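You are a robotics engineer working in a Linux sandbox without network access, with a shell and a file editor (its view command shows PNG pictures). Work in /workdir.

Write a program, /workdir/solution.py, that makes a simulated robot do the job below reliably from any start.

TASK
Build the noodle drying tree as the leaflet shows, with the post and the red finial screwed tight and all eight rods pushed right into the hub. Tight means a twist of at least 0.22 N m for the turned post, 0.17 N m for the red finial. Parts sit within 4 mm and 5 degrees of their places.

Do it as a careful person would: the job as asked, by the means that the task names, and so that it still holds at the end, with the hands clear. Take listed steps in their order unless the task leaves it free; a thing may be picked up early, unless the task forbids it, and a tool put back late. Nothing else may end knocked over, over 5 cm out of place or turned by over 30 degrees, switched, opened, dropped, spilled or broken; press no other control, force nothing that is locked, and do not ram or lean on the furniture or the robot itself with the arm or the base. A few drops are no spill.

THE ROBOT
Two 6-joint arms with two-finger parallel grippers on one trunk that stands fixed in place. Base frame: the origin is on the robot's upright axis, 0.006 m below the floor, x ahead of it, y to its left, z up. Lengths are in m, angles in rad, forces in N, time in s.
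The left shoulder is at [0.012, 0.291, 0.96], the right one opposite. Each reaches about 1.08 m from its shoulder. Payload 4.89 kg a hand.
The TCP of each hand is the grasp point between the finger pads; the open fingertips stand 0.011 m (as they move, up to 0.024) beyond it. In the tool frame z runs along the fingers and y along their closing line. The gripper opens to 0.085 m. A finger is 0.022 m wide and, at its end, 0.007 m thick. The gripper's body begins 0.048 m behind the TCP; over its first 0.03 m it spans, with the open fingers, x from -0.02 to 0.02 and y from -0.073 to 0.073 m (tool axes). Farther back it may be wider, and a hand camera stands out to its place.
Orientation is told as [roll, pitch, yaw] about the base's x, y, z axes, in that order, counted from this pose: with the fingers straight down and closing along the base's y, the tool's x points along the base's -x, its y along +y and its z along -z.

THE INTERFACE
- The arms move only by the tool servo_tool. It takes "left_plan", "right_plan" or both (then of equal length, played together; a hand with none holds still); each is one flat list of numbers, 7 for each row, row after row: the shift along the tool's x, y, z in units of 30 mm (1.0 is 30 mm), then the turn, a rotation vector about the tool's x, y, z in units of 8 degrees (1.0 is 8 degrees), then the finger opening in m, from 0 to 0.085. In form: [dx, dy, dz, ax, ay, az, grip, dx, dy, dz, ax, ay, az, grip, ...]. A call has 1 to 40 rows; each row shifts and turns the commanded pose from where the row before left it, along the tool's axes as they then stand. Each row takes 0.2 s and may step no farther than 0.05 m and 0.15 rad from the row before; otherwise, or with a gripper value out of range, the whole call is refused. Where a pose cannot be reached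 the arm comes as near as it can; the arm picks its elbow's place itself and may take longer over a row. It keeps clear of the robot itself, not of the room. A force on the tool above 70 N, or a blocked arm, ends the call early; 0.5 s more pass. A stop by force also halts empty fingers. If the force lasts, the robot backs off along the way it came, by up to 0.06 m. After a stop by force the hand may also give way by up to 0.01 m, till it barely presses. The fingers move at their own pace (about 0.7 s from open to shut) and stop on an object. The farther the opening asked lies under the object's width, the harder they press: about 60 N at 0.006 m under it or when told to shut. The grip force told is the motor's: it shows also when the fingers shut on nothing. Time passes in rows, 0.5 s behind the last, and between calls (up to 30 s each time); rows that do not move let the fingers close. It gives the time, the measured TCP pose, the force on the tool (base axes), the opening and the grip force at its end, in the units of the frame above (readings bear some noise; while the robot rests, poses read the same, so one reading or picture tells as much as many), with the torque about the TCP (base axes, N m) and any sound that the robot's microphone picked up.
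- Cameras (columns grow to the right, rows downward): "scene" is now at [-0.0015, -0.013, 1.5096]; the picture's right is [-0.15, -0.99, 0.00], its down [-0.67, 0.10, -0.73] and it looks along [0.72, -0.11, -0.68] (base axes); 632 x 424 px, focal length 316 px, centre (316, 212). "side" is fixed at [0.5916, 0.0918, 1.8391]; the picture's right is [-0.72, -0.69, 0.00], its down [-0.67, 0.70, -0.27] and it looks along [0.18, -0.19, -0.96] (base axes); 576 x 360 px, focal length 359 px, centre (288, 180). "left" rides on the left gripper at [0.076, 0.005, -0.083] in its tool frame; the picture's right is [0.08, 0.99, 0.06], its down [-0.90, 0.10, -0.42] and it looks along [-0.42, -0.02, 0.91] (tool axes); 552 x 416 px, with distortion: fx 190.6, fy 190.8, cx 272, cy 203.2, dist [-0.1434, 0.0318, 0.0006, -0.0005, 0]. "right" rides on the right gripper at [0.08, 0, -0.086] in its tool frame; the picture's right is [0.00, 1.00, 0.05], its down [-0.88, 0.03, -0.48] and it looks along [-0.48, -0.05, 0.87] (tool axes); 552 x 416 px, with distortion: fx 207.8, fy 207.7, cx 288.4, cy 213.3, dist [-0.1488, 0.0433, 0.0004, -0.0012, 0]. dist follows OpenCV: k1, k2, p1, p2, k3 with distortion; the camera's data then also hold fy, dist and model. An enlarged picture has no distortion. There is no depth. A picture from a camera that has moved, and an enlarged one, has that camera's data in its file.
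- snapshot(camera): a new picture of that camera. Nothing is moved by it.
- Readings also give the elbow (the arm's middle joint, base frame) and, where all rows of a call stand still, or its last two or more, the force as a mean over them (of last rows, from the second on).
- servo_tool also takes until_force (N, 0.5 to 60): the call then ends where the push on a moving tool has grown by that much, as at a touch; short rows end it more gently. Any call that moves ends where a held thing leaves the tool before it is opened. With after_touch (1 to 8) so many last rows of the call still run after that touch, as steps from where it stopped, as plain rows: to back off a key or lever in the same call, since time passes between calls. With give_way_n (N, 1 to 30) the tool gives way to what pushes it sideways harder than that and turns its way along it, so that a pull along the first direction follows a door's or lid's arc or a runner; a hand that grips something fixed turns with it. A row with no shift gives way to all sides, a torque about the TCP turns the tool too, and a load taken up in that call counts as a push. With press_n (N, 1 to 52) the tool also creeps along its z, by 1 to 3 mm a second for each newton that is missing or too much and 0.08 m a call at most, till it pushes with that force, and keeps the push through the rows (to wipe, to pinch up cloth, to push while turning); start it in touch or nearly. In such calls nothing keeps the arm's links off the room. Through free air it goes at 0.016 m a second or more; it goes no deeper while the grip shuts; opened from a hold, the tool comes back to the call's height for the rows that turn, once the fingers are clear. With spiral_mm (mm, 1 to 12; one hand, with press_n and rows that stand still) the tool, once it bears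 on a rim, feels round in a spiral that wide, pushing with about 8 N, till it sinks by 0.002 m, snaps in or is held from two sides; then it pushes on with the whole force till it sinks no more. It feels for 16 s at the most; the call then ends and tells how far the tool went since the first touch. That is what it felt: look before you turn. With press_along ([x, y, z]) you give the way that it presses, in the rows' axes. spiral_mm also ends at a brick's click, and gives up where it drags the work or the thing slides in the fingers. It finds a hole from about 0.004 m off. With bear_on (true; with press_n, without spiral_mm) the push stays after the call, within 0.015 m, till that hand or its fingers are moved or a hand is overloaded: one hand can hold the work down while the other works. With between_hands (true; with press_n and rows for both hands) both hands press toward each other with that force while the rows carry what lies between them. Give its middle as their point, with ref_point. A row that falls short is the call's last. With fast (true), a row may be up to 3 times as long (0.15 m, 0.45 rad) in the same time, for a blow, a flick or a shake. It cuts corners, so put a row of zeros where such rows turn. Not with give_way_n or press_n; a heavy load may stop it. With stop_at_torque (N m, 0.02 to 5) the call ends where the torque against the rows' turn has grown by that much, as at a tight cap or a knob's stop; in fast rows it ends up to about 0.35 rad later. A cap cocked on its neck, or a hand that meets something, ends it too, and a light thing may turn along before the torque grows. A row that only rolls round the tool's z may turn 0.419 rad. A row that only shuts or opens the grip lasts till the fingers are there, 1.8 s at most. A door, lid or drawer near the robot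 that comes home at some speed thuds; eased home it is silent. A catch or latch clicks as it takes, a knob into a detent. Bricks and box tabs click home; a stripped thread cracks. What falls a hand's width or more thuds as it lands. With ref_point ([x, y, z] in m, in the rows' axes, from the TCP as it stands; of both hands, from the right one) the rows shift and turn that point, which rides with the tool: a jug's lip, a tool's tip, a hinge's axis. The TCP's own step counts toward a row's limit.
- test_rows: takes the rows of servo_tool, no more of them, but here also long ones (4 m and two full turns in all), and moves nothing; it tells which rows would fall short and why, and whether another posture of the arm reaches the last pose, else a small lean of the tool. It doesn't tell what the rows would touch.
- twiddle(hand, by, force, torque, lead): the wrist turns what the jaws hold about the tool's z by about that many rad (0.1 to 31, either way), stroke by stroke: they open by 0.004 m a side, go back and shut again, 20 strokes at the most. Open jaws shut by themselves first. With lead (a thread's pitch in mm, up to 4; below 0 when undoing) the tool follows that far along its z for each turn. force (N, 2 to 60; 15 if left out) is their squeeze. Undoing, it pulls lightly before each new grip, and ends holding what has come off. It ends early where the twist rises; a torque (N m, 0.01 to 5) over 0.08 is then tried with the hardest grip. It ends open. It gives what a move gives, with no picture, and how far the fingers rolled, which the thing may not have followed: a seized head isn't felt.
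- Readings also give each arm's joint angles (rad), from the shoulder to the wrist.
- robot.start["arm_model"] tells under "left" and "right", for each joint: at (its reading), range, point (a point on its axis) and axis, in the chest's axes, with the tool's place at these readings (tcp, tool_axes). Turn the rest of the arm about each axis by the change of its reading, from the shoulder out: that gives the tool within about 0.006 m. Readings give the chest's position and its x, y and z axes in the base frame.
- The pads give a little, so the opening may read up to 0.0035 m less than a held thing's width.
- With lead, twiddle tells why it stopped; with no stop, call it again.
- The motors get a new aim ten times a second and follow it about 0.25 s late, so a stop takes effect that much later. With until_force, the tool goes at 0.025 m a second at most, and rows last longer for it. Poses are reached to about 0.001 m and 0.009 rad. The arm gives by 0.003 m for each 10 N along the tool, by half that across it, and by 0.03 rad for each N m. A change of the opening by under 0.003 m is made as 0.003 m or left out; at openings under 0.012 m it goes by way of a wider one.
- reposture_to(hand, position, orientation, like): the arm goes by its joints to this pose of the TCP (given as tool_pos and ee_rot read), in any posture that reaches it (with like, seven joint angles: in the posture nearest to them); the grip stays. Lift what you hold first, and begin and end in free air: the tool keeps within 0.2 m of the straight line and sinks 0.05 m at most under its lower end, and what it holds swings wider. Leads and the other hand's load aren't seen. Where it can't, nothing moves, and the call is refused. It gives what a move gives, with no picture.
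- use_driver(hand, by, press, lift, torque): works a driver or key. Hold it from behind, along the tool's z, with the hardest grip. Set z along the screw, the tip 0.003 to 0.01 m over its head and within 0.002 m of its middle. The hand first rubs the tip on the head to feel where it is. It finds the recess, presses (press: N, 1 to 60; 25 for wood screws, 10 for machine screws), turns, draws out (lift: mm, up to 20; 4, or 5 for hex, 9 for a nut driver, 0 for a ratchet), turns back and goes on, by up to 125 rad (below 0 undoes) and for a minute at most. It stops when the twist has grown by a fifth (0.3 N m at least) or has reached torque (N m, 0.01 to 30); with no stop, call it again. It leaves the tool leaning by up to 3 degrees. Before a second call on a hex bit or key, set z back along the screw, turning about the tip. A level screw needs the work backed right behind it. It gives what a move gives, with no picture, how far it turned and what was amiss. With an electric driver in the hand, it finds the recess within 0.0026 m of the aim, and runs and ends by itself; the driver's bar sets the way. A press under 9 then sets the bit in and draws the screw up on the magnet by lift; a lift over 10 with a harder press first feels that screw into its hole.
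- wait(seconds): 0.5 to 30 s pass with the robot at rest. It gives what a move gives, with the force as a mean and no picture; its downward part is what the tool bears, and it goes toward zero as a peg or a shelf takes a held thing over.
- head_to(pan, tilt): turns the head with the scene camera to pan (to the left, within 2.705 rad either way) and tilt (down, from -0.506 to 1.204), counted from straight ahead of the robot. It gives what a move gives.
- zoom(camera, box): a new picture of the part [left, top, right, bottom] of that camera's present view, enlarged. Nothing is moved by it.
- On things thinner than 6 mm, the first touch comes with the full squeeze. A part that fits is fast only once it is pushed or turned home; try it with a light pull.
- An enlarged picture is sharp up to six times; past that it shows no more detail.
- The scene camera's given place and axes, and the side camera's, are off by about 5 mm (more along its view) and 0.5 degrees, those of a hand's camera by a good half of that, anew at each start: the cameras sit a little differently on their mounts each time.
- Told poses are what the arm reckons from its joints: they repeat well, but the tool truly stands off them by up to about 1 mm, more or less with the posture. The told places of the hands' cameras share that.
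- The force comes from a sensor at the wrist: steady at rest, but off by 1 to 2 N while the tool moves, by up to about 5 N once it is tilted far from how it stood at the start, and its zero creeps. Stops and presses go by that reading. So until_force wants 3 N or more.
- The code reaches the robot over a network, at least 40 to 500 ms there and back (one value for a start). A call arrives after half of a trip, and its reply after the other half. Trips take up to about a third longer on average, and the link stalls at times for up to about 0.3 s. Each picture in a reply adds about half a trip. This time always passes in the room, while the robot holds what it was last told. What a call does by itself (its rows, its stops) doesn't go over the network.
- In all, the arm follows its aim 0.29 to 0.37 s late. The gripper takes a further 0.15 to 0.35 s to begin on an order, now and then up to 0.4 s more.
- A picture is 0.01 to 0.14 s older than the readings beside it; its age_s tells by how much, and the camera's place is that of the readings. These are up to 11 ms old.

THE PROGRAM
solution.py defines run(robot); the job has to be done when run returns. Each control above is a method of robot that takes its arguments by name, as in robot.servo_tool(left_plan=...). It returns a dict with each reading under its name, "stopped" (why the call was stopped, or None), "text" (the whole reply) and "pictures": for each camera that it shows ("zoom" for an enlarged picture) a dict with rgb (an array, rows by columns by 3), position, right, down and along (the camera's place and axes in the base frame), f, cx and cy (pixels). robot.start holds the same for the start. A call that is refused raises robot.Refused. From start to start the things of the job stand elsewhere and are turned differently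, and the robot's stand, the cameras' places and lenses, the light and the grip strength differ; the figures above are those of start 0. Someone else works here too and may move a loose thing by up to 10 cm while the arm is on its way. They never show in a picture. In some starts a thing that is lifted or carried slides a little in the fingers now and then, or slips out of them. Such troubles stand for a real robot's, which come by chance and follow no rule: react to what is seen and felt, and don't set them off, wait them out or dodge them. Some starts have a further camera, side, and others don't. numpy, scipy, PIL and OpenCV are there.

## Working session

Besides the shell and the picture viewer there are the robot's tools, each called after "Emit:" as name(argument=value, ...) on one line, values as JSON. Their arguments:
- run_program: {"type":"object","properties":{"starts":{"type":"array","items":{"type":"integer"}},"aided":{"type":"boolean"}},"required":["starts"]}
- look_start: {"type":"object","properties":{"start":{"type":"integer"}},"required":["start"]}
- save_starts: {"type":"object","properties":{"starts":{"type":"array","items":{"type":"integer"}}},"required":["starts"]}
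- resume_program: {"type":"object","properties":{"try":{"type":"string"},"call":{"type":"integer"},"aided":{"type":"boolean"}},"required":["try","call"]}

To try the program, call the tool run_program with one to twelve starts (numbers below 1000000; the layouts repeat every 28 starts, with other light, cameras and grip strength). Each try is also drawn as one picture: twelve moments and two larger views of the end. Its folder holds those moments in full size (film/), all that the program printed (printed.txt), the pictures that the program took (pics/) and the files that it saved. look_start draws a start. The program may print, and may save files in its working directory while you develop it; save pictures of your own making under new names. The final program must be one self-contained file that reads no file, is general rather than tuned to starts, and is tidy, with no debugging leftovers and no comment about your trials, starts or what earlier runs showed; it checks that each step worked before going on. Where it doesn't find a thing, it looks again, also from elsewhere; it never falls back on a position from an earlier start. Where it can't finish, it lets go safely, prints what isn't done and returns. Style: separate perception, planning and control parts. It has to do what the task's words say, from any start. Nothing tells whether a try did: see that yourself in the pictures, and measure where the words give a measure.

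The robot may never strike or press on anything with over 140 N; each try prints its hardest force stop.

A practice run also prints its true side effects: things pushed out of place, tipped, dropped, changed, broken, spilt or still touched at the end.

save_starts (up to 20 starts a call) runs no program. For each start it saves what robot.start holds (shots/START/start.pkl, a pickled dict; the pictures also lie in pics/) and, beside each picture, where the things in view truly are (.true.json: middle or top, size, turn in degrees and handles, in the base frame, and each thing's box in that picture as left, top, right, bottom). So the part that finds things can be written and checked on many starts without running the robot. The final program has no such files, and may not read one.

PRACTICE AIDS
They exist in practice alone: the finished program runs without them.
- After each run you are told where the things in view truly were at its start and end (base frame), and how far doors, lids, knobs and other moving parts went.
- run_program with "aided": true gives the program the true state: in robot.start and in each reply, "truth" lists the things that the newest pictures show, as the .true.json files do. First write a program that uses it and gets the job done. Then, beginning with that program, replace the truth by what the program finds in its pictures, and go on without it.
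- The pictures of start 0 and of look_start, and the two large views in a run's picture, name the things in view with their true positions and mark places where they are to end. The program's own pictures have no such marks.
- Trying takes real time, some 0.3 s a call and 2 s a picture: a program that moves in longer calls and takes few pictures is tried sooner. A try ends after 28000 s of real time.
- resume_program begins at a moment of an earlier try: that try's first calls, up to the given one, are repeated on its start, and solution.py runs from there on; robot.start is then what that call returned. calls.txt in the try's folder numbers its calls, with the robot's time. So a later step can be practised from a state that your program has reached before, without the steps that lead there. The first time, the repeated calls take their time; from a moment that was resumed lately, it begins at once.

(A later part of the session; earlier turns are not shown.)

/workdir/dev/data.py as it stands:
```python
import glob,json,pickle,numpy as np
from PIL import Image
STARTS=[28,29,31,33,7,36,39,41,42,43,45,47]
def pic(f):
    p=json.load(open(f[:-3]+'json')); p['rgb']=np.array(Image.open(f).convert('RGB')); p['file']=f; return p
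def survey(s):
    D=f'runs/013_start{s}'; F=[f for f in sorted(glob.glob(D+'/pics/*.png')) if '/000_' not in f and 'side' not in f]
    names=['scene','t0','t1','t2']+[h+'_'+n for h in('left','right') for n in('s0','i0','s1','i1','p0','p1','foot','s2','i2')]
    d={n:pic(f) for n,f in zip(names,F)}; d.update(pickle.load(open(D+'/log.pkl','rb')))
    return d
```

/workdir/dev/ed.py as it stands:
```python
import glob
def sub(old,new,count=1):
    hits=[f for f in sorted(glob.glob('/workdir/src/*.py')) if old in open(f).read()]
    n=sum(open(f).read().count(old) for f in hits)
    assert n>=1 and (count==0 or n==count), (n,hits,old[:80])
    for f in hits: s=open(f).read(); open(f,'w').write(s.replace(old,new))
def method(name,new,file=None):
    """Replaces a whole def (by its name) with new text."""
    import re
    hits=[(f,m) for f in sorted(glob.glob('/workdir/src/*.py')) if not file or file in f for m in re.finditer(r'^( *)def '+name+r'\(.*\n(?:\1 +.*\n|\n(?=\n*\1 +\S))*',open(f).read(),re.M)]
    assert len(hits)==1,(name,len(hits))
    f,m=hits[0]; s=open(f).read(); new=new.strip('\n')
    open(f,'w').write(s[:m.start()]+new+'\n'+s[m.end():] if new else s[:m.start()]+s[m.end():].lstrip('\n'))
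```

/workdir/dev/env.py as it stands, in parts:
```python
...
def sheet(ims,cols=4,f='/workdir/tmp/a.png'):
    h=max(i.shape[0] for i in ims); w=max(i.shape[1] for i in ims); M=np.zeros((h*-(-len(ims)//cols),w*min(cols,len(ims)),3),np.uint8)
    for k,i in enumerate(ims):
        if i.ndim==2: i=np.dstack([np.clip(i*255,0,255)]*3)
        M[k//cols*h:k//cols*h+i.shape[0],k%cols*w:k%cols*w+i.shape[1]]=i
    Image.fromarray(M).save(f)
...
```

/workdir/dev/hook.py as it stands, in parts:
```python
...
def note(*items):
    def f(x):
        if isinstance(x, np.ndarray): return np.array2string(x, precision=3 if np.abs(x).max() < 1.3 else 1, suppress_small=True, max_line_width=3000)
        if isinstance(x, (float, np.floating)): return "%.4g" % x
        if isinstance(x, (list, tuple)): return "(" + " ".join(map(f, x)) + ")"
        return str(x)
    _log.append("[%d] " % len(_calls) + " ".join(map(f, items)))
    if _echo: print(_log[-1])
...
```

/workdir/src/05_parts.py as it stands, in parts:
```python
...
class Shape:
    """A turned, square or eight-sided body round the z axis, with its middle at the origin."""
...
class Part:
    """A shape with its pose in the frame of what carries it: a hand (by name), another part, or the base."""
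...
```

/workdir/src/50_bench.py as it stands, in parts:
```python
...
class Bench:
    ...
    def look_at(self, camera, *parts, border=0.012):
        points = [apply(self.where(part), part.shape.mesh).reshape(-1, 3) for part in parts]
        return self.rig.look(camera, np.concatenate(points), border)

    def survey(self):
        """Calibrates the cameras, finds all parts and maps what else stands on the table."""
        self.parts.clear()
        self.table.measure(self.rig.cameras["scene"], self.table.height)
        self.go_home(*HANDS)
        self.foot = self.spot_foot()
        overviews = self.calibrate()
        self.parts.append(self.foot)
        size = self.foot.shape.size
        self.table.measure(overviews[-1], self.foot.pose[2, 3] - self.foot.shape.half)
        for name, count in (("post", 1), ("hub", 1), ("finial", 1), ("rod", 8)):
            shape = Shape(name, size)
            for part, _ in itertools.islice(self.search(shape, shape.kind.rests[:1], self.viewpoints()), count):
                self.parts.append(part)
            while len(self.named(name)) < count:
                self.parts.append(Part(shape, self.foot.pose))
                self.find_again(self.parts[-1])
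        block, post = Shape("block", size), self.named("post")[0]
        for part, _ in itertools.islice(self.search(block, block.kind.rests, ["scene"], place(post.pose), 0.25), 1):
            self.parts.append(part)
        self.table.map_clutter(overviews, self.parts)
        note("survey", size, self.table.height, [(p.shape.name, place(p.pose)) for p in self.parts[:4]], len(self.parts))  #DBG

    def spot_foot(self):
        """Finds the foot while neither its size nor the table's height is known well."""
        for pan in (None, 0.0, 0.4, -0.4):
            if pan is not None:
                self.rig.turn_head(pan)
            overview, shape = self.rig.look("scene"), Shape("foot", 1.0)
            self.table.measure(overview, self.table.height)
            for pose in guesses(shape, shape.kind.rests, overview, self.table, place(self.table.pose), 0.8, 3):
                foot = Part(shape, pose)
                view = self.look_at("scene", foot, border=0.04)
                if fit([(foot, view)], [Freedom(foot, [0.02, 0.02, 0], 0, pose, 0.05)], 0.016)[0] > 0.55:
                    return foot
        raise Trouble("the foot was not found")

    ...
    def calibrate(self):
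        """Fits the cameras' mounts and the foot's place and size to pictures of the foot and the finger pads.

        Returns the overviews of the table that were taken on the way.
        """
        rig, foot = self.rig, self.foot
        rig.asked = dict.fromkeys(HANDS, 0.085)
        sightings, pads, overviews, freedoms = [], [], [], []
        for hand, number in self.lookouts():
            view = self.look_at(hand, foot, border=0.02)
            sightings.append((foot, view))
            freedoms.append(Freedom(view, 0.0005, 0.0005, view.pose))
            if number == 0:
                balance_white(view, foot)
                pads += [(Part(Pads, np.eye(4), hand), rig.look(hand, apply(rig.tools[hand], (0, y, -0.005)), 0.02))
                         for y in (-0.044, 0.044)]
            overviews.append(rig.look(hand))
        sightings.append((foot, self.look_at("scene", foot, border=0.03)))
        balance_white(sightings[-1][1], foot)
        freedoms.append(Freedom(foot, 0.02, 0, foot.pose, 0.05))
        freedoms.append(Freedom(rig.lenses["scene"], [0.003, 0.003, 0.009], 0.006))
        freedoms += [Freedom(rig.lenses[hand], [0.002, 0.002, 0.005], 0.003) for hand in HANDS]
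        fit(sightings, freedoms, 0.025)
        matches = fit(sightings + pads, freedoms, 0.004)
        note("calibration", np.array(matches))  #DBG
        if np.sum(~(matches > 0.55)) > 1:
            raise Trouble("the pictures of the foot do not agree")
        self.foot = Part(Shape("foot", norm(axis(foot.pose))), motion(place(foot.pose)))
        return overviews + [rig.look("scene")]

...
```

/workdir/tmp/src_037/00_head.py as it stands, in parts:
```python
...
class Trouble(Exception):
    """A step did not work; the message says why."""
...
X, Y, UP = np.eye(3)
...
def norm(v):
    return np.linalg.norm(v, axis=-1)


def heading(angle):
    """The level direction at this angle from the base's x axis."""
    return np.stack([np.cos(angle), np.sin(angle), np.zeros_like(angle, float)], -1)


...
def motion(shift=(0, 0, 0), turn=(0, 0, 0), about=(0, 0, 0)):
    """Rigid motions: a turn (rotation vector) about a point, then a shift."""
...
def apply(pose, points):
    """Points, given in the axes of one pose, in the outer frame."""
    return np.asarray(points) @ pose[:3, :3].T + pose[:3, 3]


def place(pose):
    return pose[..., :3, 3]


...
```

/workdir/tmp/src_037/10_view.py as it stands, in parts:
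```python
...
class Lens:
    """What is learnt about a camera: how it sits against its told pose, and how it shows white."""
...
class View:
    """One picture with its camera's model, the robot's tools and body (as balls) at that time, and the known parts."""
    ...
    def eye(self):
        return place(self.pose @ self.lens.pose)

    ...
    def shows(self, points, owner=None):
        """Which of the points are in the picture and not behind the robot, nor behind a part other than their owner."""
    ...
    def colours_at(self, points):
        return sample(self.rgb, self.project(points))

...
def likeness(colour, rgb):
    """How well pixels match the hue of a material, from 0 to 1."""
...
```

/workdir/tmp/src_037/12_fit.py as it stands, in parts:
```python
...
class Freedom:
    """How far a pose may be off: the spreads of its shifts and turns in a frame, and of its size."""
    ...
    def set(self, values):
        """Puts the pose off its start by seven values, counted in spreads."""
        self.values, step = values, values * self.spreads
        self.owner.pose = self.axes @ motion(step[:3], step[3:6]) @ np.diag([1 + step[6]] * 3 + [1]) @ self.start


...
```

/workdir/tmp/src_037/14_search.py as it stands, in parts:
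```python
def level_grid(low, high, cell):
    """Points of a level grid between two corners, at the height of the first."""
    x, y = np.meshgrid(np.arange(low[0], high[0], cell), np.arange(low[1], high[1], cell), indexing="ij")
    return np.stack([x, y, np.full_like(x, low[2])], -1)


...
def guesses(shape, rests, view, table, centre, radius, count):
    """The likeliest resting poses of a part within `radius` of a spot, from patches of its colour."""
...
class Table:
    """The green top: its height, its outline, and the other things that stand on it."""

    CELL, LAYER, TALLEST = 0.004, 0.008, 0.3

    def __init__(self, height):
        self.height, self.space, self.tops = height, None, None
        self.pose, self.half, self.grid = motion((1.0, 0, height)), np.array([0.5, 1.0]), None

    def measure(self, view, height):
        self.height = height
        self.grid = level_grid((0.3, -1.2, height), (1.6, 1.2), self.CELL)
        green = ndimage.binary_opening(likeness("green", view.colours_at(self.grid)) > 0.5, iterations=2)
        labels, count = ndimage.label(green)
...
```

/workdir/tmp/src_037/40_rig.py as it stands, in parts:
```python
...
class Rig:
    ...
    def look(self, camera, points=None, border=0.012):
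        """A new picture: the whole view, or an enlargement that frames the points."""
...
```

```bash
cd /workdir && head -14 runs/037_start22/calls.txt | cut -c1-200; ls runs/037_start22/pics | head -20; cat dev/env.py
```

```text
1 2.4 s servo_tool
2 4.4 s servo_tool
3 4.5 s snapshot
4 5.8 s head_to
5 5.8 s snapshot
6 6.0 s snapshot
7 7.5 s head_to
8 7.6 s snapshot
9 7.7 s snapshot
10 9.5 s head_to
11 9.6 s snapshot
12 9.7 s snapshot
13 10.0 s snapshot
14 11.6 s head_to
000_left.json
000_left.png
000_right.json
000_right.png
000_scene.json
000_scene.png
000_side.json
000_side.png
003_scene.json
003_scene.png
005_scene.json
005_scene.png
006_scene.json
006_scene.png
008_scene.json
008_scene.png
009_scene.json
009_scene.png
011_scene.json
011_scene.png
import sys,glob,time; sys.path.insert(0,'/workdir'); sys.path.insert(0,'/workdir/dev')
from data import *
for _f in sorted(glob.glob('/workdir/src/*.py')): exec(compile(open(_f).read(),_f,'exec'))
np.set_printoptions(precision=4,suppress=True,linewidth=200)
def draw(view,parts,crop=None,size=460,edges=True):
    im=np.clip(view.rgb,0,255).astype(np.uint8); P=[]
    for p in parts:
        T=p.where(view.tools); P.append(view.project(apply(T,p.shape.outline(apply(inverse(T),view.eye),240)[0])))
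    A=np.concatenate(P) if P else None
    lo,hi=(np.clip(A.min(0)-12,0,view.size-20).astype(int),np.clip(A.max(0)+12,20,view.size).astype(int)) if crop and P else (np.zeros(2,int),view.size)
    k=size/(hi-lo).max(); im=cv2.resize(im[lo[1]:hi[1],lo[0]:hi[0]],None,fx=k,fy=k,interpolation=cv2.INTER_CUBIC)
    dot=lambda q,c:cv2.circle(im,tuple(int(x) for x in np.clip(((q-lo+.5)*k-.5)*8,-1e5,1e5)),7,c,-1,cv2.LINE_AA,3)
    for p,Q in zip(parts,P):
        for q in Q: dot(q,(255,0,255))
        e=find_edges(p,view,.0006) if edges else None
        if e:
            for q in view.project(apply(p.where(view.tools),e.points))[np.abs(edge_errors(p,view,e))<3]: dot(q,(0,255,255))
    return im
def sheet(ims,cols=4,f='/workdir/tmp/a.png'):
    h=max(i.shape[0] for i in ims); w=max(i.shape[1] for i in ims); M=np.zeros((h*-(-len(ims)//cols),w*min(cols,len(ims)),3),np.uint8)
    for k,i in enumerate(ims):
        if i.ndim==2: i=np.dstack([np.clip(i*255,0,255)]*3)
        M[k//cols*h:k//cols*h+i.shape[0],k%cols*w:k%cols*w+i.shape[1]]=i
    Image.fromarray(M).save(f)
def old(k): return View(pic('/workdir/runs/%s_start16/pics/%s.png'%tuple(k.split('/'))),Lens())
def ray(v,px): return unit(np.r_[(np.array(px)-v.centre)/v.focal,1])@v.pose[:3,:3].T
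_r=run; exec(open('/workdir/dev/hook.py').read()); run=_r

class Tape:
    """Plays back recorded replies, whatever is asked."""
    class Refused(Exception): pass
    def __init__(s,run):
        s.start,s.calls=pickle.load(open(f'/workdir/runs/{run}/record.pkl','rb')); s.i=0; s.stop=None
    def reply(s,i):
        r=s.calls[i][2]; return {**r,'pictures':{c:{**p,'rgb':cv2.imdecode(p['rgb'],1)} for c,p in r['pictures'].items()}}
    def __getattr__(s,name):
        def call(**kw):
            if s.i==s.stop or s.calls[s.i][0]!=name: raise StopIteration if 0 else EOFError(f'{s.i}: asked {name}, tape has {s.calls[s.i][0]}')
            s.i+=1; return s.reply(s.i-1)
        return call
def state(run,n):
    """The job as it was after n calls (just before call n+1)."""
    _jobs.clear(); t=Tape(run); j=Job(t); S=pickle.load(open(f'/workdir/runs/{run}/states.pkl','rb'))[n]; b=j.bench; sh={}
    for name,size,pose,c,extra in S['parts']:
        p=Part(sh.setdefault(name,Shape(name,size)),pose,c); vars(p).update(extra); b.parts.append(p)
    for p in b.parts:
        if isinstance(p.carrier,int): p.carrier=b.parts[p.carrier]
    b.foot=b.parts[0] if b.parts else None; vars(b.table).update(S['table']); j.rig.asked=S['asked']
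    if b.table.tops is not None: b.table.measure_space()
    for c,(pose,white) in S['lenses'].items(): j.rig.lenses[c].pose,j.rig.lenses[c].white=pose,white
    for i in range(n-1,-1,-1):
        if 'left_tool_pos' in t.calls[i][2]: j.rig.read(t.calls[i][2]); break
    t.i=n; return j
def shot(run,n):
    """The picture of call n, and the job after what was made of it."""
    j=state(run,n-1); t=j.rig.robot; kw=t.calls[n-1][1]; r=t.reply(n-1); m=n
    v=View(list(r['pictures'].values())[0],j.rig.lenses[kw['camera']],j.rig.tools,np.concatenate([j.rig.balls(h) for h in HANDS]))
    while m<len(t.calls) and t.calls[m][0] in('zoom','snapshot'): m+=1
    return v,state(run,m)
def show(items,cols=3,size=520,crop=False):
    ims=[]
    for run,n,*names in items:
        v,j=shot(run,n); ims.append(draw(v,[p for p in j.bench.parts if not p.lost and (not names or p.shape.name in names) and v.frames(apply(p.where(v.tools),p.shape.mesh)).any()],crop,size))
        cv2.putText(ims[-1],f'{run} {n}',(4,14),0,.5,(255,255,0),1)
    sheet(ims,cols)
def replay(run):
    """Runs the present source against a tape; writes states.pkl."""
    _calls.clear(); _states.clear(); _jobs.clear()
    try: _run(_Recorder(Tape(run)))
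    except (EOFError,IndexError,Trouble) as e: print('ended',e)
    pickle.dump(_states+[_state()],open(f'/workdir/runs/{run}/states.pkl','wb'))
```

View /workdir/runs/037_start22/film.png

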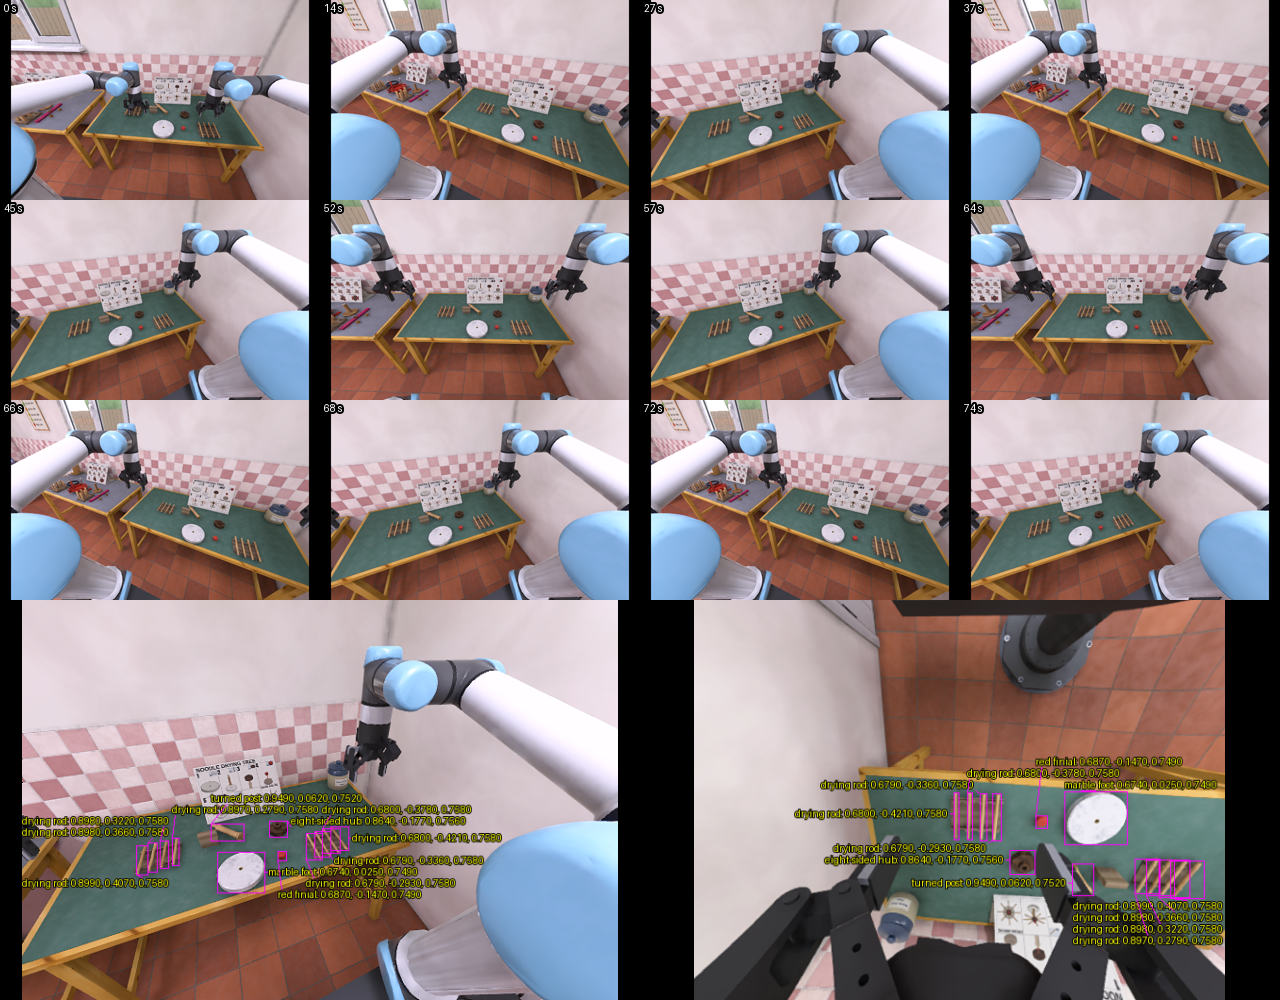

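```bash
cd /workdir && cat dev/data.py | head -30; cat > tmp/g2.py <<'E'
import sys; sys.path.insert(0,'dev')
from env import *
ims=[]
for n in ('000','003','006'):
    v=View(pic(f'/workdir/runs/037_start22/pics/{n}_scene.png'),Lens())
    t=Table(0.75); t.measure(v,0.75); print(place(t.pose),t.half)
    print('table',v.colours_at(np.array([[(0.68,0.3,0.735),(0.65,0.5,.735),(0.8,-0.3,.735),(0.8,0.6,.735)]]))[0].round(),'foot',v.colours_at(np.array([[(0.674,0.07,0.764)]]))[0].round())
    ims+=[np.uint8(v.rgb),likeness('green',v.rgb)]
sheet(ims,2)
E
python3 tmp/g2.py
```

```text
import glob,json,pickle,numpy as np
from PIL import Image
STARTS=[28,29,31,33,7,36,39,41,42,43,45,47]
def pic(f):
    p=json.load(open(f[:-3]+'json')); p['rgb']=np.array(Image.open(f).convert('RGB')); p['file']=f; return p
def survey(s):
    D=f'runs/013_start{s}'; F=[f for f in sorted(glob.glob(D+'/pics/*.png')) if '/000_' not in f and 'side' not in f]
    names=['scene','t0','t1','t2']+[h+'_'+n for h in('left','right') for n in('s0','i0','s1','i1','p0','p1','foot','s2','i2')]
    d={n:pic(f) for n,f in zip(names,F)}; d.update(pickle.load(open(D+'/log.pkl','rb')))
    return d
[ 0.937 -0.227  0.75 ] [0.0212 0.0198]
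table [[ 90.  96.  83.]
 [ 94. 100.  86.]
 [ 69.  71.  59.]
 [ 86.  92.  77.]] foot [[253. 205. 199.]]
[0.7179 0.3732 0.75  ] [0.0334 0.0293]
table [[103. 110.  95.]
 [101. 106.  93.]
 [ 92.  98.  84.]
 [ 93.  98.  84.]] foot [[254. 207. 200.]]
[0.716 0.372 0.75 ] [0.0283 0.0198]
table [[103. 111.  96.]
 [104. 111.  97.]
 [ 95. 100.  87.]
 [ 91.  97.  83.]] foot [[253. 207. 202.]]
```

View /workdir/tmp/a.png

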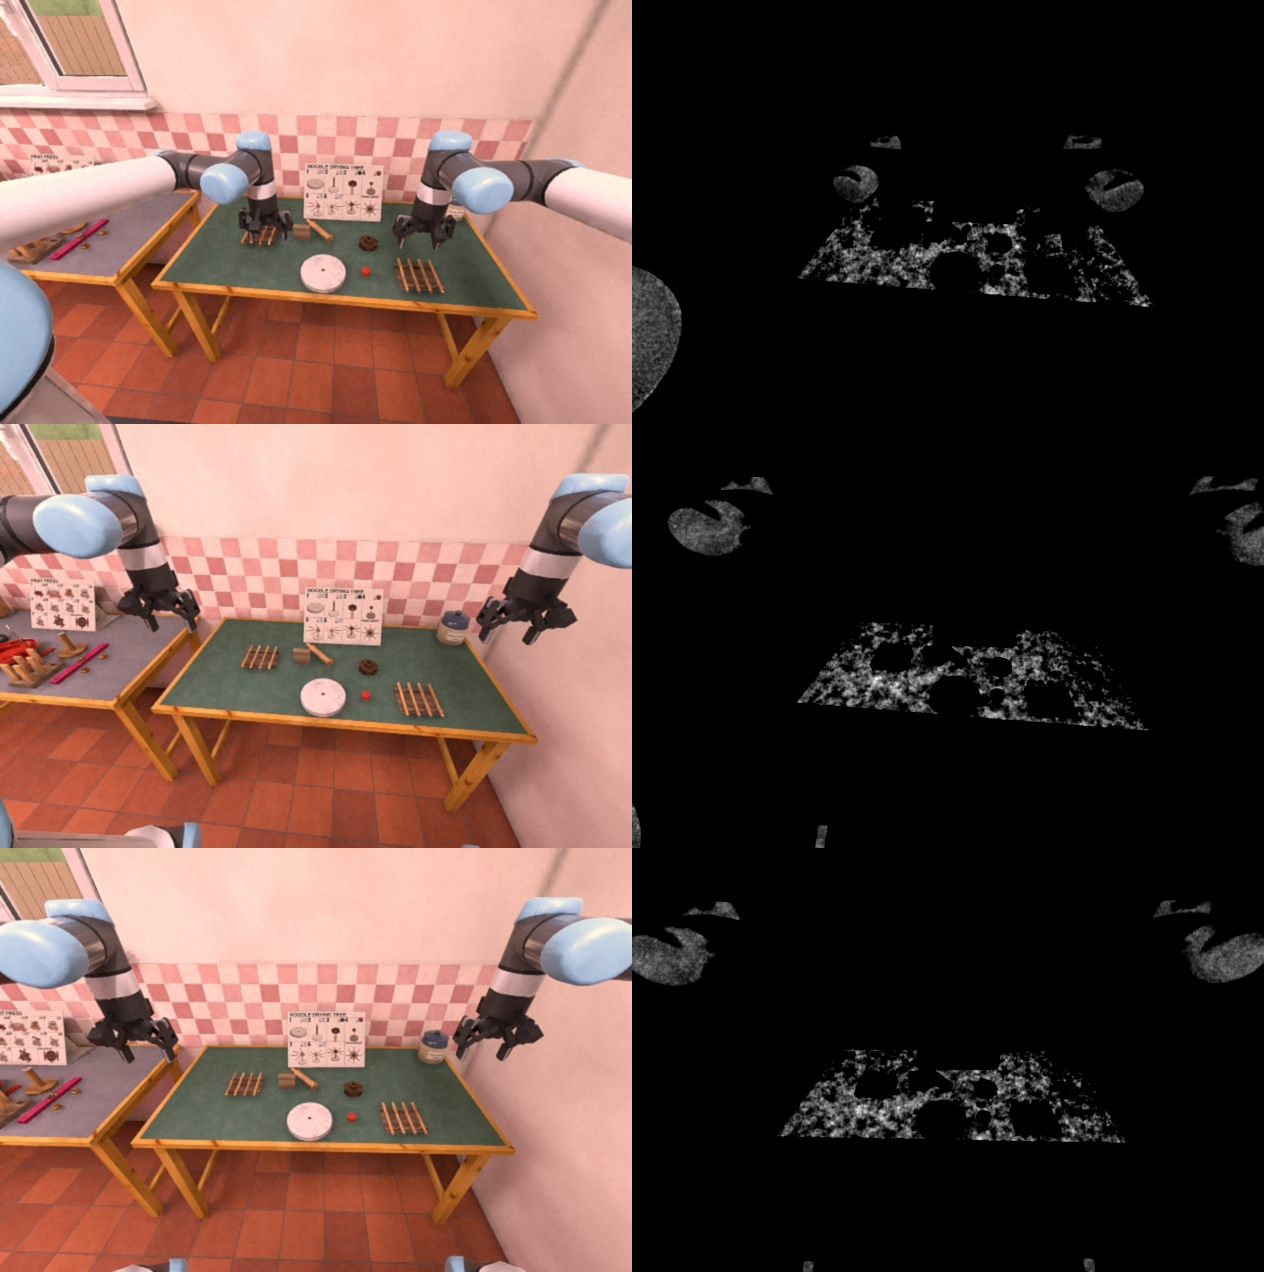

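```bash
cd /workdir && ls shots | tr '\n' ' '; ls shots/$(ls shots | head -1) shots/$(ls shots | head -1)/pics; df -h . | tail -1; du -sh runs
```

```text
0 1 10 11 13 14 15 16 17 18 19 2 3 4 5 59 6 7 8 9 shots/0:
pics
start.pkl

shots/0/pics:
000_left.json
000_left.png
000_left.true.json
000_right.json
000_right.png
000_right.true.json
000_scene.json
000_scene.png
000_scene.true.json
000_side.json
000_side.png
000_side.true.json
/dev/vda        252G   14G   69G  17% /
12G	runs
```

Emit:
save_starts(starts=[5000,5001,5002,5003,5004,5005,5006,5007,5008,5009,5010,5011,5012,5013,5014,5015,5016,5017,5018,5019])

```text
shots/5000: start.pkl, pics/000_scene.true.json, pics/000_right.true.json, pics/000_left.true.json, pics/000_side.true.json
shots/5001: start.pkl, pics/000_scene.true.json, pics/000_right.true.json, pics/000_left.true.json, pics/000_side.true.json
shots/5002: start.pkl, pics/000_scene.true.json, pics/000_right.true.json, pics/000_left.true.json, pics/000_side.true.json
shots/5003: start.pkl, pics/000_scene.true.json, pics/000_right.true.json, pics/000_left.true.json, pics/000_side.true.json
shots/5004: start.pkl, pics/000_scene.true.json, pics/000_right.true.json, pics/000_left.true.json, pics/000_side.true.json
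shots/5005: start.pkl, pics/000_scene.true.json, pics/000_right.true.json, pics/000_left.true.json, pics/000_side.true.json
shots/5006: start.pkl, pics/000_scene.true.json, pics/000_right.true.json, pics/000_left.true.json, pics/000_side.true.json
shots/5007: start.pkl, pics/000_scene.true.json, pics/000_right.true.json, pics/000_left.true.json, pics/000_side.true.json
shots/5008: start.pkl, pics/000_scene.true.json, pics/000_right.true.json, pics/000_left.true.json, pics/000_side.true.json
shots/5009: start.pkl, pics/000_scene.true.json, pics/000_right.true.json, pics/000_left.true.json, pics/000_side.true.json
shots/5010: start.pkl, pics/000_scene.true.json, pics/000_right.true.json, pics/000_left.true.json, pics/000_side.true.json
shots/5011: start.pkl, pics/000_scene.true.json, pics/000_right.true.json, pics/000_left.true.json, pics/000_side.true.json
shots/5012: start.pkl, pics/000_scene.true.json, pics/000_right.true.json, pics/000_left.true.json, pics/000_side.true.json
shots/5013: start.pkl, pics/000_scene.true.json, pics/000_right.true.json, pics/000_left.true.json, pics/000_side.true.json
shots/5014: start.pkl, pics/000_scene.true.json, pics/000_right.true.json, pics/000_left.true.json, pics/000_side.true.json
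shots/5015: start.pkl, pics/000_scene.true.json, pics/000_right.true.json, pics/000_left.true.json, pics/000_side.true.json
shots/5016: start.pkl, pics/000_scene.true.json, pics/000_right.true.json, pics/000_left.true.json, pics/000_side.true.json
shots/5017: start.pkl, pics/000_scene.true.json, pics/000_right.true.json, pics/000_left.true.json, pics/000_side.true.json
shots/5018: start.pkl, pics/000_scene.true.json, pics/000_right.true.json, pics/000_left.true.json, pics/000_side.true.json
shots/5019: start.pkl, pics/000_scene.true.json, pics/000_right.true.json, pics/000_left.true.json, pics/000_side.true.json
```

Emit:
save_starts(starts=[5020,5021,5022,5023,5025,5026,5027,5028,5029,5030,5031,5032,5033,5034,5035,5036,5037,5038,5039,5040])

```text
shots/5020: start.pkl, pics/000_scene.true.json, pics/000_right.true.json, pics/000_left.true.json, pics/000_side.true.json
shots/5021: start.pkl, pics/000_scene.true.json, pics/000_right.true.json, pics/000_left.true.json, pics/000_side.true.json
shots/5022: start.pkl, pics/000_scene.true.json, pics/000_right.true.json, pics/000_left.true.json, pics/000_side.true.json
shots/5023: start.pkl, pics/000_scene.true.json, pics/000_right.true.json, pics/000_left.true.json, pics/000_side.true.json
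shots/5025: start.pkl, pics/000_scene.true.json, pics/000_right.true.json, pics/000_left.true.json, pics/000_side.true.json
shots/5026: start.pkl, 
shots/5027: start.pkl, pics/000_scene.true.json, pics/000_right.true.json, pics/000_left.true.json, pics/000_side.true.json
shots/5028: start.pkl, pics/000_scene.true.json, pics/000_right.true.json, pics/000_left.true.json, pics/000_side.true.json
shots/5029: start.pkl, pics/000_scene.true.json, pics/000_right.true.json, pics/000_left.true.json, pics/000_side.true.json
shots/5030: start.pkl, pics/000_scene.true.json, pics/000_right.true.json, pics/000_left.true.json, pics/000_side.true.json
shots/5031: start.pkl, pics/000_scene.true.json, pics/000_right.true.json, pics/000_left.true.json, pics/000_side.true.json
shots/5032: start.pkl, pics/000_scene.true.json, pics/000_right.true.json, pics/000_left.true.json, pics/000_side.true.json
shots/5033: start.pkl, pics/000_scene.true.json, pics/000_right.true.json, pics/000_left.true.json, pics/000_side.true.json
shots/5034: start.pkl, pics/000_scene.true.json, pics/000_right.true.json, pics/000_left.true.json, pics/000_side.true.json
shots/5035: start.pkl, pics/000_scene.true.json, pics/000_right.true.json, pics/000_left.true.json, pics/000_side.true.json
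shots/5036: start.pkl, pics/000_scene.true.json, pics/000_right.true.json, pics/000_left.true.json, pics/000_side.true.json
shots/5037: start.pkl, pics/000_scene.true.json, pics/000_right.true.json, pics/000_left.true.json, pics/000_side.true.json
shots/5038: start.pkl, pics/000_scene.true.json, pics/000_right.true.json, pics/000_left.true.json, pics/000_side.true.json
shots/5039: start.pkl, pics/000_scene.true.json, pics/000_right.true.json, pics/000_left.true.json, pics/000_side.true.json
shots/5040: start.pkl, pics/000_scene.true.json, pics/000_right.true.json, pics/000_left.true.json, pics/000_side.true.json
```

```bash
cd /workdir && cat > dev/casts.py <<'E'
# colours of foot and table in the start pictures of all known starts
import sys,re,os; sys.path.insert(0,'dev')
from env import *
def starts():
    S={}
    for d in glob.glob('shots/*'):
        T=json.load(open(d+'/pics/000_scene.true.json')); T=T if isinstance(T,list) else T.get('things',T)
        S[int(d.split('/')[1])]=(d,T)
    for d in sorted(glob.glob('runs/*_start*')):
        s=int(d.split('start')[1])
        if s not in S and os.path.exists(d+'/pics/000_scene.png'): S[s]=(d,[])
    feet={s%28:t['centre'] for s,(d,T) in S.items() for t in T if t['name']=='marble foot'}
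    return [(s,d,feet.get(s%28)) for s,(d,T) in sorted(S.items())]
if __name__=='__main__':
    R=[]
    for s,d,f in starts():
        v=View(pic(d+'/pics/000_scene.png'),Lens())
        g=level_grid((0.65,-0.2,0.75),(1.0,0.45),0.005); c=v.colours_at(g).reshape(-1,3)
        tab=np.median(c,0); h=np.log(c+6); h=h[:,:2]-h[:,1:]; hm=np.median(h,0)
        w=np.percentile(v.colours_at(np.array(f)+0.015*UP+0.05*heading(np.arange(40)*.157)[None])[0],80,axis=0) if f else np.full(3,np.nan)
        hw=np.log(w[:2]/w[1:]); R.append(np.r_[s,w,hw,tab,hm,hm-hw,np.mean(norm(h-hm)<.08)])
    R=np.array(R); np.set_printoptions(precision=2); print(len(R)); print('s  foot rgb  hue | table rgb hue | diff | share')
    ok=R[:,2]>130
    for q in (0,2,16,50,84,98,100): print(q,np.nanpercentile(R[ok,1:],q,axis=0))
    print(R[~ok]); print(R[np.argsort(-np.nan_to_num(R[:,4]))[:3]]); print(R[np.argsort(R[:,4])[:3]]); print(R[np.argsort(R[:,5])[:3]]); print(R[np.argsort(-np.nan_to_num(R[:,5]))[:3]])
E
python3 dev/casts.py
```

```text
Traceback (most recent call last):
  File "/workdir/dev/casts.py", line 16, in <module>
    for s,d,f in starts():
                 ~~~~~~^^
  File "/workdir/dev/casts.py", line 7, in starts
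    T=json.load(open(d+'/pics/000_scene.true.json')); T=T if isinstance(T,list) else T.get('things',T)
                ~~~~^^^^^^^^^^^^^^^^^^^^^^^^^^^^^^^
FileNotFoundError: [Errno 2] No such file or directory: 'shots/14/pics/000_scene.true.json'
```

```bash
cd /workdir && sed -i "s#T=json.load(open(d+'/pics/000_scene.true.json'));#T=json.load(open(d+'/pics/000_scene.true.json')) if os.path.exists(d+'/pics/000_scene.true.json') else [];#" dev/casts.py && python3 dev/casts.py
```

```text
141
s  foot rgb  hue | table rgb hue | diff | share
0 [159.58 165.42 158.06  -0.1   -0.14  51.91  68.9   53.01  -0.42  -0.01  -0.4    0.03   0.02]
2 [172.36 170.12 176.19  -0.06  -0.11  55.35  69.91  58.41  -0.37   0.01  -0.36   0.09   0.04]
16 [197.3  195.45 202.61  -0.03  -0.07  63.43  81.59  65.7   -0.31   0.11  -0.31   0.13   0.16]
50 [223.15 222.29 226.43   0.    -0.02  72.72  93.87  76.53  -0.25   0.18  -0.25   0.19   0.56]
84 [247.94 245.7  251.67   0.05   0.02  81.87 107.31  89.84  -0.15   0.26  -0.18   0.27   0.61]
98 [254.84 254.89 254.9    0.1    0.07  99.46 119.15  99.78  -0.07   0.34  -0.1    0.34   0.66]
100 [254.93 254.95 254.94   0.2    0.08 114.13 137.77 112.42  -0.02   0.36  -0.08   0.38   0.67]
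[[  14.       nan     nan     nan     nan     nan   68.89   94.12   80.45   -0.17    0.13     nan     nan    0.05]
 [  42.       nan     nan     nan     nan     nan   68.65   82.92   67.81   -0.12    0.18     nan     nan    0.11]
 [  70.       nan     nan     nan     nan     nan   42.02   51.33   51.66   -0.18   -0.02     nan     nan    0.58]
 [  98.       nan     nan     nan     nan     nan   83.79  104.17   94.79   -0.04    0.06     nan     nan    0.05]
 [ 126.       nan     nan     nan     nan     nan   55.06   69.01   59.54   -0.22    0.13     nan     nan    0.58]
 [5026.       nan     nan     nan     nan     nan   74.4    94.6    70.49   -0.24    0.27     nan     nan    0.59]]
[[ 22.   254.4  207.51 202.08   0.2    0.03  88.97  92.61  78.07  -0.03   0.15  -0.23   0.12   0.58]
 [ 61.   221.38 198.01 194.59   0.11   0.02  67.58  74.79  58.67  -0.11   0.22  -0.22   0.2    0.64]
 [103.   243.7  219.46 226.49   0.1   -0.03  97.81 116.99  99.01  -0.1    0.15  -0.21   0.18   0.08]]
[[5028.    195.97  216.73  219.72   -0.1    -0.01   56.47   80.13   60.04   -0.28    0.25   -0.18    0.27    0.28]
 [   7.    159.58  171.62  196.44   -0.07   -0.14   55.86   77.14   75.54   -0.29    0.02   -0.22    0.15    0.52]
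 [5007.    234.6   250.76  252.95   -0.07   -0.01   77.68  109.01   96.32   -0.32    0.11   -0.25    0.12    0.58]]
[[101.   207.04 211.12 243.23  -0.02  -0.14  69.11  99.39  99.25  -0.34   0.    -0.32   0.14   0.58]
 [  7.   159.58 171.62 196.44  -0.07  -0.14  55.86  77.14  75.54  -0.29   0.02  -0.22   0.15   0.52]
 [ 19.   202.14 188.23 212.74   0.07  -0.12  64.32  78.24  74.44  -0.08   0.03  -0.15   0.16   0.05]]
[[ 71.   254.48 251.86 232.08   0.01   0.08  86.02 110.69  88.36  -0.18   0.18  -0.19   0.1    0.09]
 [  3.   211.28 216.19 199.47  -0.02   0.08  68.32  83.67  68.87  -0.2    0.17  -0.17   0.09   0.58]
 [ 24.   222.87 208.18 192.59   0.07   0.08  68.54  87.15  59.96  -0.2    0.34  -0.27   0.26   0.25]]
```

```bash
cd /workdir && cat > tmp/g3.py <<'E'
import sys,re,os; sys.path.insert(0,'dev')
from casts import *
R=[]
for s,d,f in starts():
    if not f: continue
    v=View(pic(d+'/pics/000_scene.png'),Lens())
    g=level_grid((0.62,-0.3,0.75),(1.05,0.6),0.005); c=v.colours_at(g).reshape(-1,3)
    w=np.percentile(v.colours_at(np.array(f)+0.015*UP+0.05*heading(np.arange(40)*.157)[None])[0],70,axis=0)
    c=c/(w/w.mean()); h=np.log(c+6); h=h[:,:2]-h[:,1:]; k=(h[:,0]<-.03)&(h[:,1]>-.03)&(c[:,1]>30)
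    hm=np.median(h[k],0); k=norm(h-hm)<.12; hm=np.median(h[k],0)
    R.append(np.r_[s,s%28,w,np.median(c[k],0),hm,h[k].std(0),k.mean()])
R=np.array(R); np.set_printoptions(precision=2)
for q in (0,2,16,50,84,98,100): print(q,np.nanpercentile(R[:,2:],q,axis=0))
print(R[np.argsort(-R[:,8])[:8]])
print([ (int(l),R[R[:,1]==l,8].round(2).tolist()) for l in (0,1,2,3,7)])
E
python3 tmp/g3.py
```

```text
0 [158.92 164.68 156.85  46.29  65.87  48.6   -0.44   0.03   0.02   0.01   0.38]
2 [171.2  169.6  175.74  51.82  69.56  55.71  -0.4    0.09   0.02   0.01   0.44]
16 [196.62 193.98 201.57  58.49  80.45  63.23  -0.36   0.13   0.03   0.02   0.49]
50 [222.17 220.82 225.44  68.07  92.76  73.3   -0.29   0.2    0.03   0.02   0.58]
84 [246.73 244.93 251.14  77.28 105.35  88.06  -0.24   0.29   0.03   0.02   0.65]
98 [254.76 254.83 254.86  89.41 118.76  96.63  -0.21   0.36   0.04   0.03   0.68]
100 [254.86 254.89 254.92 110.06 137.23 113.25  -0.16   0.41   0.04   0.03   0.72]
[[ 130.     18.    254.74  254.64  254.71   98.64  116.78   96.17   -0.16    0.18    0.03    0.02    0.47]
 [   3.      3.    210.46  215.53  198.76   62.92   78.06   70.08   -0.2     0.1     0.03    0.01    0.62]
 [  67.     11.    254.75  254.74  254.7   110.06  137.23  113.25   -0.21    0.18    0.03    0.02    0.46]
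 [ 120.      8.    216.33  224.57  223.63   83.92  105.5    97.25   -0.21    0.08    0.03    0.01    0.54]
 [5019.      7.    216.68  220.35  222.97   69.5    87.77   65.98   -0.21    0.26    0.03    0.02    0.55]
 [   2.      2.    246.61  252.66  246.55   82.18  103.46   82.39   -0.21    0.21    0.02    0.02    0.64]
 [   5.      5.    240.79  225.76  225.44   72.1    91.26   71.65   -0.22    0.23    0.02    0.02    0.65]
 [  61.      5.    221.07  197.77  194.28   58.79   74.82   59.62   -0.22    0.21    0.02    0.02    0.66]]
[(0, [-0.31, -0.27, -0.24, -0.39, -0.31, -0.33, -0.35, -0.28]), (1, [-0.33, -0.34, -0.28, -0.37, -0.37, -0.36, -0.28]), (2, [-0.21, -0.33, -0.3, -0.26, -0.25, -0.37]), (3, [-0.2, -0.29, -0.37, -0.29, -0.24, -0.24, -0.31]), (7, [-0.25, -0.25, -0.23, -0.33, -0.21])]
```

```bash
cd /workdir && python3 - <<'E'
import sys; sys.path.insert(0,'dev')
from ed import *
method('balance_white','''
def commonest_hue(colours):
    """The commonest hue among colours, as the logarithms of its channels about their mean."""
    hues = np.log(colours + 6) - np.log(colours + 6).mean(-1, keepdims=True)
    close = norm(hues[:, None] - hues) < 0.05
    return hues[close[close.sum(1).argmax()]].mean(0)


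def balance_white(view, table, foot=None):
    """Learns how a camera shows white: roughly from the table, and better from the marble foot unless that glares."""
    spots = apply(table.pose, level_grid((-0.6, -0.6, 0), (0.6, 0.6), 0.04) * np.r_[table.half, 0])
    if not view.shows(spots).any():
        raise Trouble("the table is not in sight")
    cast = 0.7 * (commonest_hue(view.colours_at(spots)[view.shows(spots)] * view.lens.white) - Table.HUE)
    if foot is not None:
        marble = np.median(view.colours_at(apply(foot.pose, 0.5 * foot.shape.mesh[-2:-1]))[0], 0) * view.lens.white
        cast += np.mean(marble < 253) * (np.log(marble + 1) - cast)
    view.lens.white = np.exp(cast) / np.exp(cast).mean()
''')
sub('''    CELL, LAYER, TALLEST = 0.004, 0.008, 0.3
''','''    CELL, LAYER, TALLEST = 0.004, 0.008, 0.3
    HUE = np.array([-0.13, 0.165, -0.035])  # roughly, in white light
''')
sub('motion((1.0, 0, height)), np.array([0.5, 1.0]), None','motion((0.9, 0, height)), np.array([0.5, 1.0]), None')
sub('''        self.table.measure(self.rig.cameras["scene"], self.table.height)
''','')
sub('''            overview, shape = self.rig.look("scene"), Shape("foot", 1.0)
''','''            balance_white(self.rig.look("scene"), self.table)
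            overview, shape = self.rig.look("scene"), Shape("foot", 1.0)
''')
sub('''            view = self.look_at(hand, foot, border=0.02)
            sightings.append((foot, view))
            freedoms.append(Freedom(view, 0.0005, 0.0005, view.pose))
            if number == 0:
                balance_white(view, foot)
                pads += [(Part(Pads, np.eye(4), hand), rig.look(hand, apply(rig.tools[hand], (0, y, -0.005)), 0.02))
                         for y in (-0.044, 0.044)]
            overviews.append(rig.look(hand))
        sightings.append((foot, self.look_at("scene", foot, border=0.03)))
        balance_white(sightings[-1][1], foot)
''','''            if number == 0:
                balance_white(rig.look(hand), self.table, foot)
                pads += [(Part(Pads, np.eye(4), hand), rig.look(hand, apply(rig.tools[hand], (0, y, -0.005)), 0.02))
                         for y in (-0.044, 0.044)]
            view = self.look_at(hand, foot, border=0.02)
            sightings.append((foot, view))
            freedoms.append(Freedom(view, 0.0005, 0.0005, view.pose))
            overviews.append(rig.look(hand))
        balance_white(rig.look("scene"), self.table, foot)
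        sightings.append((foot, self.look_at("scene", foot, border=0.03)))
''')
sub('''        note("calibration", np.array(matches))  #DBG''','''        note("calibration", np.array(matches), *[lens.white for lens in rig.lenses.values()])  #DBG''')
E
cat > tmp/g4.py <<'E'
import sys,re,os; sys.path.insert(0,'dev')
from casts import *
feet={s%28:f for s,d,f in starts() if f}
seen=set(); R=[]; rng=np.random.default_rng(1); amp=float(sys.argv[1])
for d in sorted(glob.glob('runs/0[123]*_start*'))[::-1]:
    s=int(d.split('start')[1]); F=[f for f in sorted(glob.glob(d+'/pics/00[2-4]_scene.png'))]
    if s in seen or not F or s%28 not in feet or int(d[5:8])<16: continue
    seen.add(s); p=pic(F[0]); a=rng.uniform(0,6.28); c=amp*np.cos(a+np.arange(3)*2.094); p['rgb']=np.clip(p['rgb']*np.exp(c),0,255)
    L=Lens(); t=Table(.75); balance_white(View(p,L),t); v=View(p,L); t.measure(v,.75); sh=Shape('foot',1.)
    g=guesses(sh,sh.kind.rests,v,t,place(t.pose),.8,3); e=[norm((place(x)-feet[s%28])[:2]) for x in g]+[9]
    w0=np.log(L.white); balance_white(v,t,Part(sh,g[0])); w1=np.log(L.white)
    R.append(np.r_[s,e[0],min(e),sorted(t.half),-np.diff(w0-w1)])
R=np.array(R); np.set_printoptions(precision=3); print(len(R))
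for q in (0,2,16,50,84,98,100): print(q,np.nanpercentile(R[:,1:],q,axis=0))
print(R[(R[:,1]>.04)|(R[:,0]==22)|(R[:,3]>.42)])
E
python3 tmp/g4.py 0; python3 tmp/g4.py 0.2
```

```text
42
0 [ 0.002  0.002  0.314  0.672 -0.097 -0.084]
2 [ 0.003  0.003  0.317  0.673 -0.091 -0.081]
16 [ 0.005  0.005  0.322  0.682 -0.049 -0.034]
50 [ 0.011  0.009  0.328  0.686  0.    -0.001]
84 [0.02  0.02  0.333 0.696 0.037 0.042]
98 [0.029 0.026 0.338 0.71  0.063 0.096]
100 [0.032 0.029 0.34  0.722 0.074 0.108]
[[22.     0.032  0.029  0.314  0.672 -0.021 -0.039]]
42
0 [ 0.001  0.001  0.31   0.669 -0.133 -0.15 ]
2 [ 0.004  0.004  0.317  0.675 -0.116 -0.125]
16 [ 0.006  0.006  0.322  0.68  -0.039 -0.074]
50 [ 0.014  0.013  0.327  0.686  0.01  -0.024]
84 [0.022 0.021 0.479 0.697 0.072 0.054]
98 [0.031 0.03  0.648 0.883 0.137 0.092]
100 [0.036 0.033 0.648 0.958 0.174 0.129]
[[ 22.      0.036   0.033   0.31    0.669   0.051  -0.064]
 [143.      0.011   0.008   0.499   0.689   0.029  -0.061]
 [130.      0.008   0.008   0.483   0.686   0.121   0.007]
 [123.      0.025   0.025   0.648   0.866   0.174  -0.026]
 [ 86.      0.016   0.013   0.51    0.692   0.071  -0.047]
 [ 61.      0.03    0.029   0.487   0.687   0.129  -0.011]
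 [  2.      0.015   0.015   0.648   0.958  -0.011   0.078]
 [ 33.      0.015   0.011   0.476   0.694   0.074  -0.092]
 [ 28.      0.022   0.022   0.494   0.721   0.104  -0.04 ]]
```

```bash
cd /workdir && cat dev/hook.py | sed -n 1,60p; cat dev/chaos.py | head -30
```

```text
# ---- development recorder ----
import pickle, time, traceback
_calls = []
def note(*items):
    def f(x):
        if isinstance(x, np.ndarray): return np.array2string(x, precision=3 if np.abs(x).max() < 1.3 else 1, suppress_small=True, max_line_width=3000)
        if isinstance(x, (float, np.floating)): return "%.4g" % x
        if isinstance(x, (list, tuple)): return "(" + " ".join(map(f, x)) + ")"
        return str(x)
    _log.append("[%d] " % len(_calls) + " ".join(map(f, items)))
    if _echo: print(_log[-1])
_log, _echo, _states, _jobs = [], False, [], []
def _state():
    if not _jobs: return None
    b = _jobs[-1].bench; P = b.parts
    return dict(parts=[(p.shape.name, p.shape.size, p.pose, P.index(p.carrier) if isinstance(p.carrier, Part) else p.carrier, {k: v for k, v in vars(p).items() if k not in ("shape", "pose", "carrier")}) for p in P],
                lenses={c: (l.pose, l.white) for c, l in b.rig.lenses.items()}, asked=dict(b.rig.asked),
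                table={k: v for k, v in vars(b.table).items() if k != "space"})
_init = Job.__init__
def _job_init(s, robot): _init(s, robot); _jobs.append(s)
Job.__init__ = _job_init
class _Recorder:
    def __init__(s, robot): s.robot, s.start, s.Refused = robot, robot.start, robot.Refused
    def __getattr__(s, name):
        def call(**kw):
            _states.append(_state())
            r = getattr(s.robot, name)(**kw)
            keep = dict(r); keep["pictures"] = {c: {**p, "rgb": cv2.imencode(".png", p["rgb"])[1]} for c, p in (r.get("pictures") or {}).items()}
            _calls.append((name, kw, keep))
            if "out of reach" in r.get("text", ""): note("OUT OF REACH")
            return r
        return call
_run = run
def run(robot):
    t0 = time.process_time()
    try: _run(_Recorder(robot))
    except Exception: note("CRASH", traceback.format_exc()[-700:])
    finally:
        pickle.dump((dict(globals().get("_first", robot.start)), _calls), open("record.pkl", "wb"))
        pickle.dump(_states + [_state()], open("states.pkl", "wb"))
        open("log.txt", "w").write("\n".join(_log) + "\n")
        for l in [l for l in _log if "TROUBLE" in l or "CRASH" in l][:9]:
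            if "CRASH" in l: print(l)
        print("calls", len(_calls), "cpu", round(time.process_time() - t0), "MB", __import__("resource").getrusage(0).ru_maxrss // 1024)

# ---- development: let parts fall in transit, to practise the recovery ----
_travel = Rig.travel; _plan = {}
def _chaos_travel(self, hand, legs):
    held = [p for p in self.parts if p.carrier == hand]
    if not _plan and self.parts and held:
        rng = _plan["rng"] = np.random.default_rng(int(abs(self.parts[0].pose[0, 3]) * 1e6))
        for i in range(1, 12): _plan[i] = 2 if i in (2, 3) else rng.random() < 0.6
    if held and _plan.get(self.parts.index(held[0])):
        _plan[self.parts.index(held[0])] -= 1
        way = np.concatenate([sweep(self.arms[hand], leg.start, leg.end) for leg in legs])
        k = int(_plan["rng"].integers(0, max(1, int(0.8 * min(len(way), 36)))))
        way = np.concatenate([way, way[-1:], way[-1:], way[-1:]])[:k + 3]
        steps = inverse(np.concatenate([[self.aims[hand]], way[:-1]])) @ way
        grip = np.where(np.arange(len(way)) >= k, min(self.asked[hand] + 0.03, 0.085), self.asked[hand])
        self.read(self.robot.servo_tool(**{hand + "_plan": np.c_[place(steps) / 0.03, turn_of(steps) / np.radians(8), grip].ravel().tolist()}))
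        self.aims[hand] = self.tools[hand]
        self.stay(hand, 4)
        note("CHAOS drop", held[0].shape.name, k, place(self.tools[hand]))
        raise Trouble("the held thing left the tool")
    return _travel(self, hand, legs)
Rig.travel = _chaos_travel
_steps = Job.steps
Job.steps = lambda self: list(_steps(self))[:7]
```

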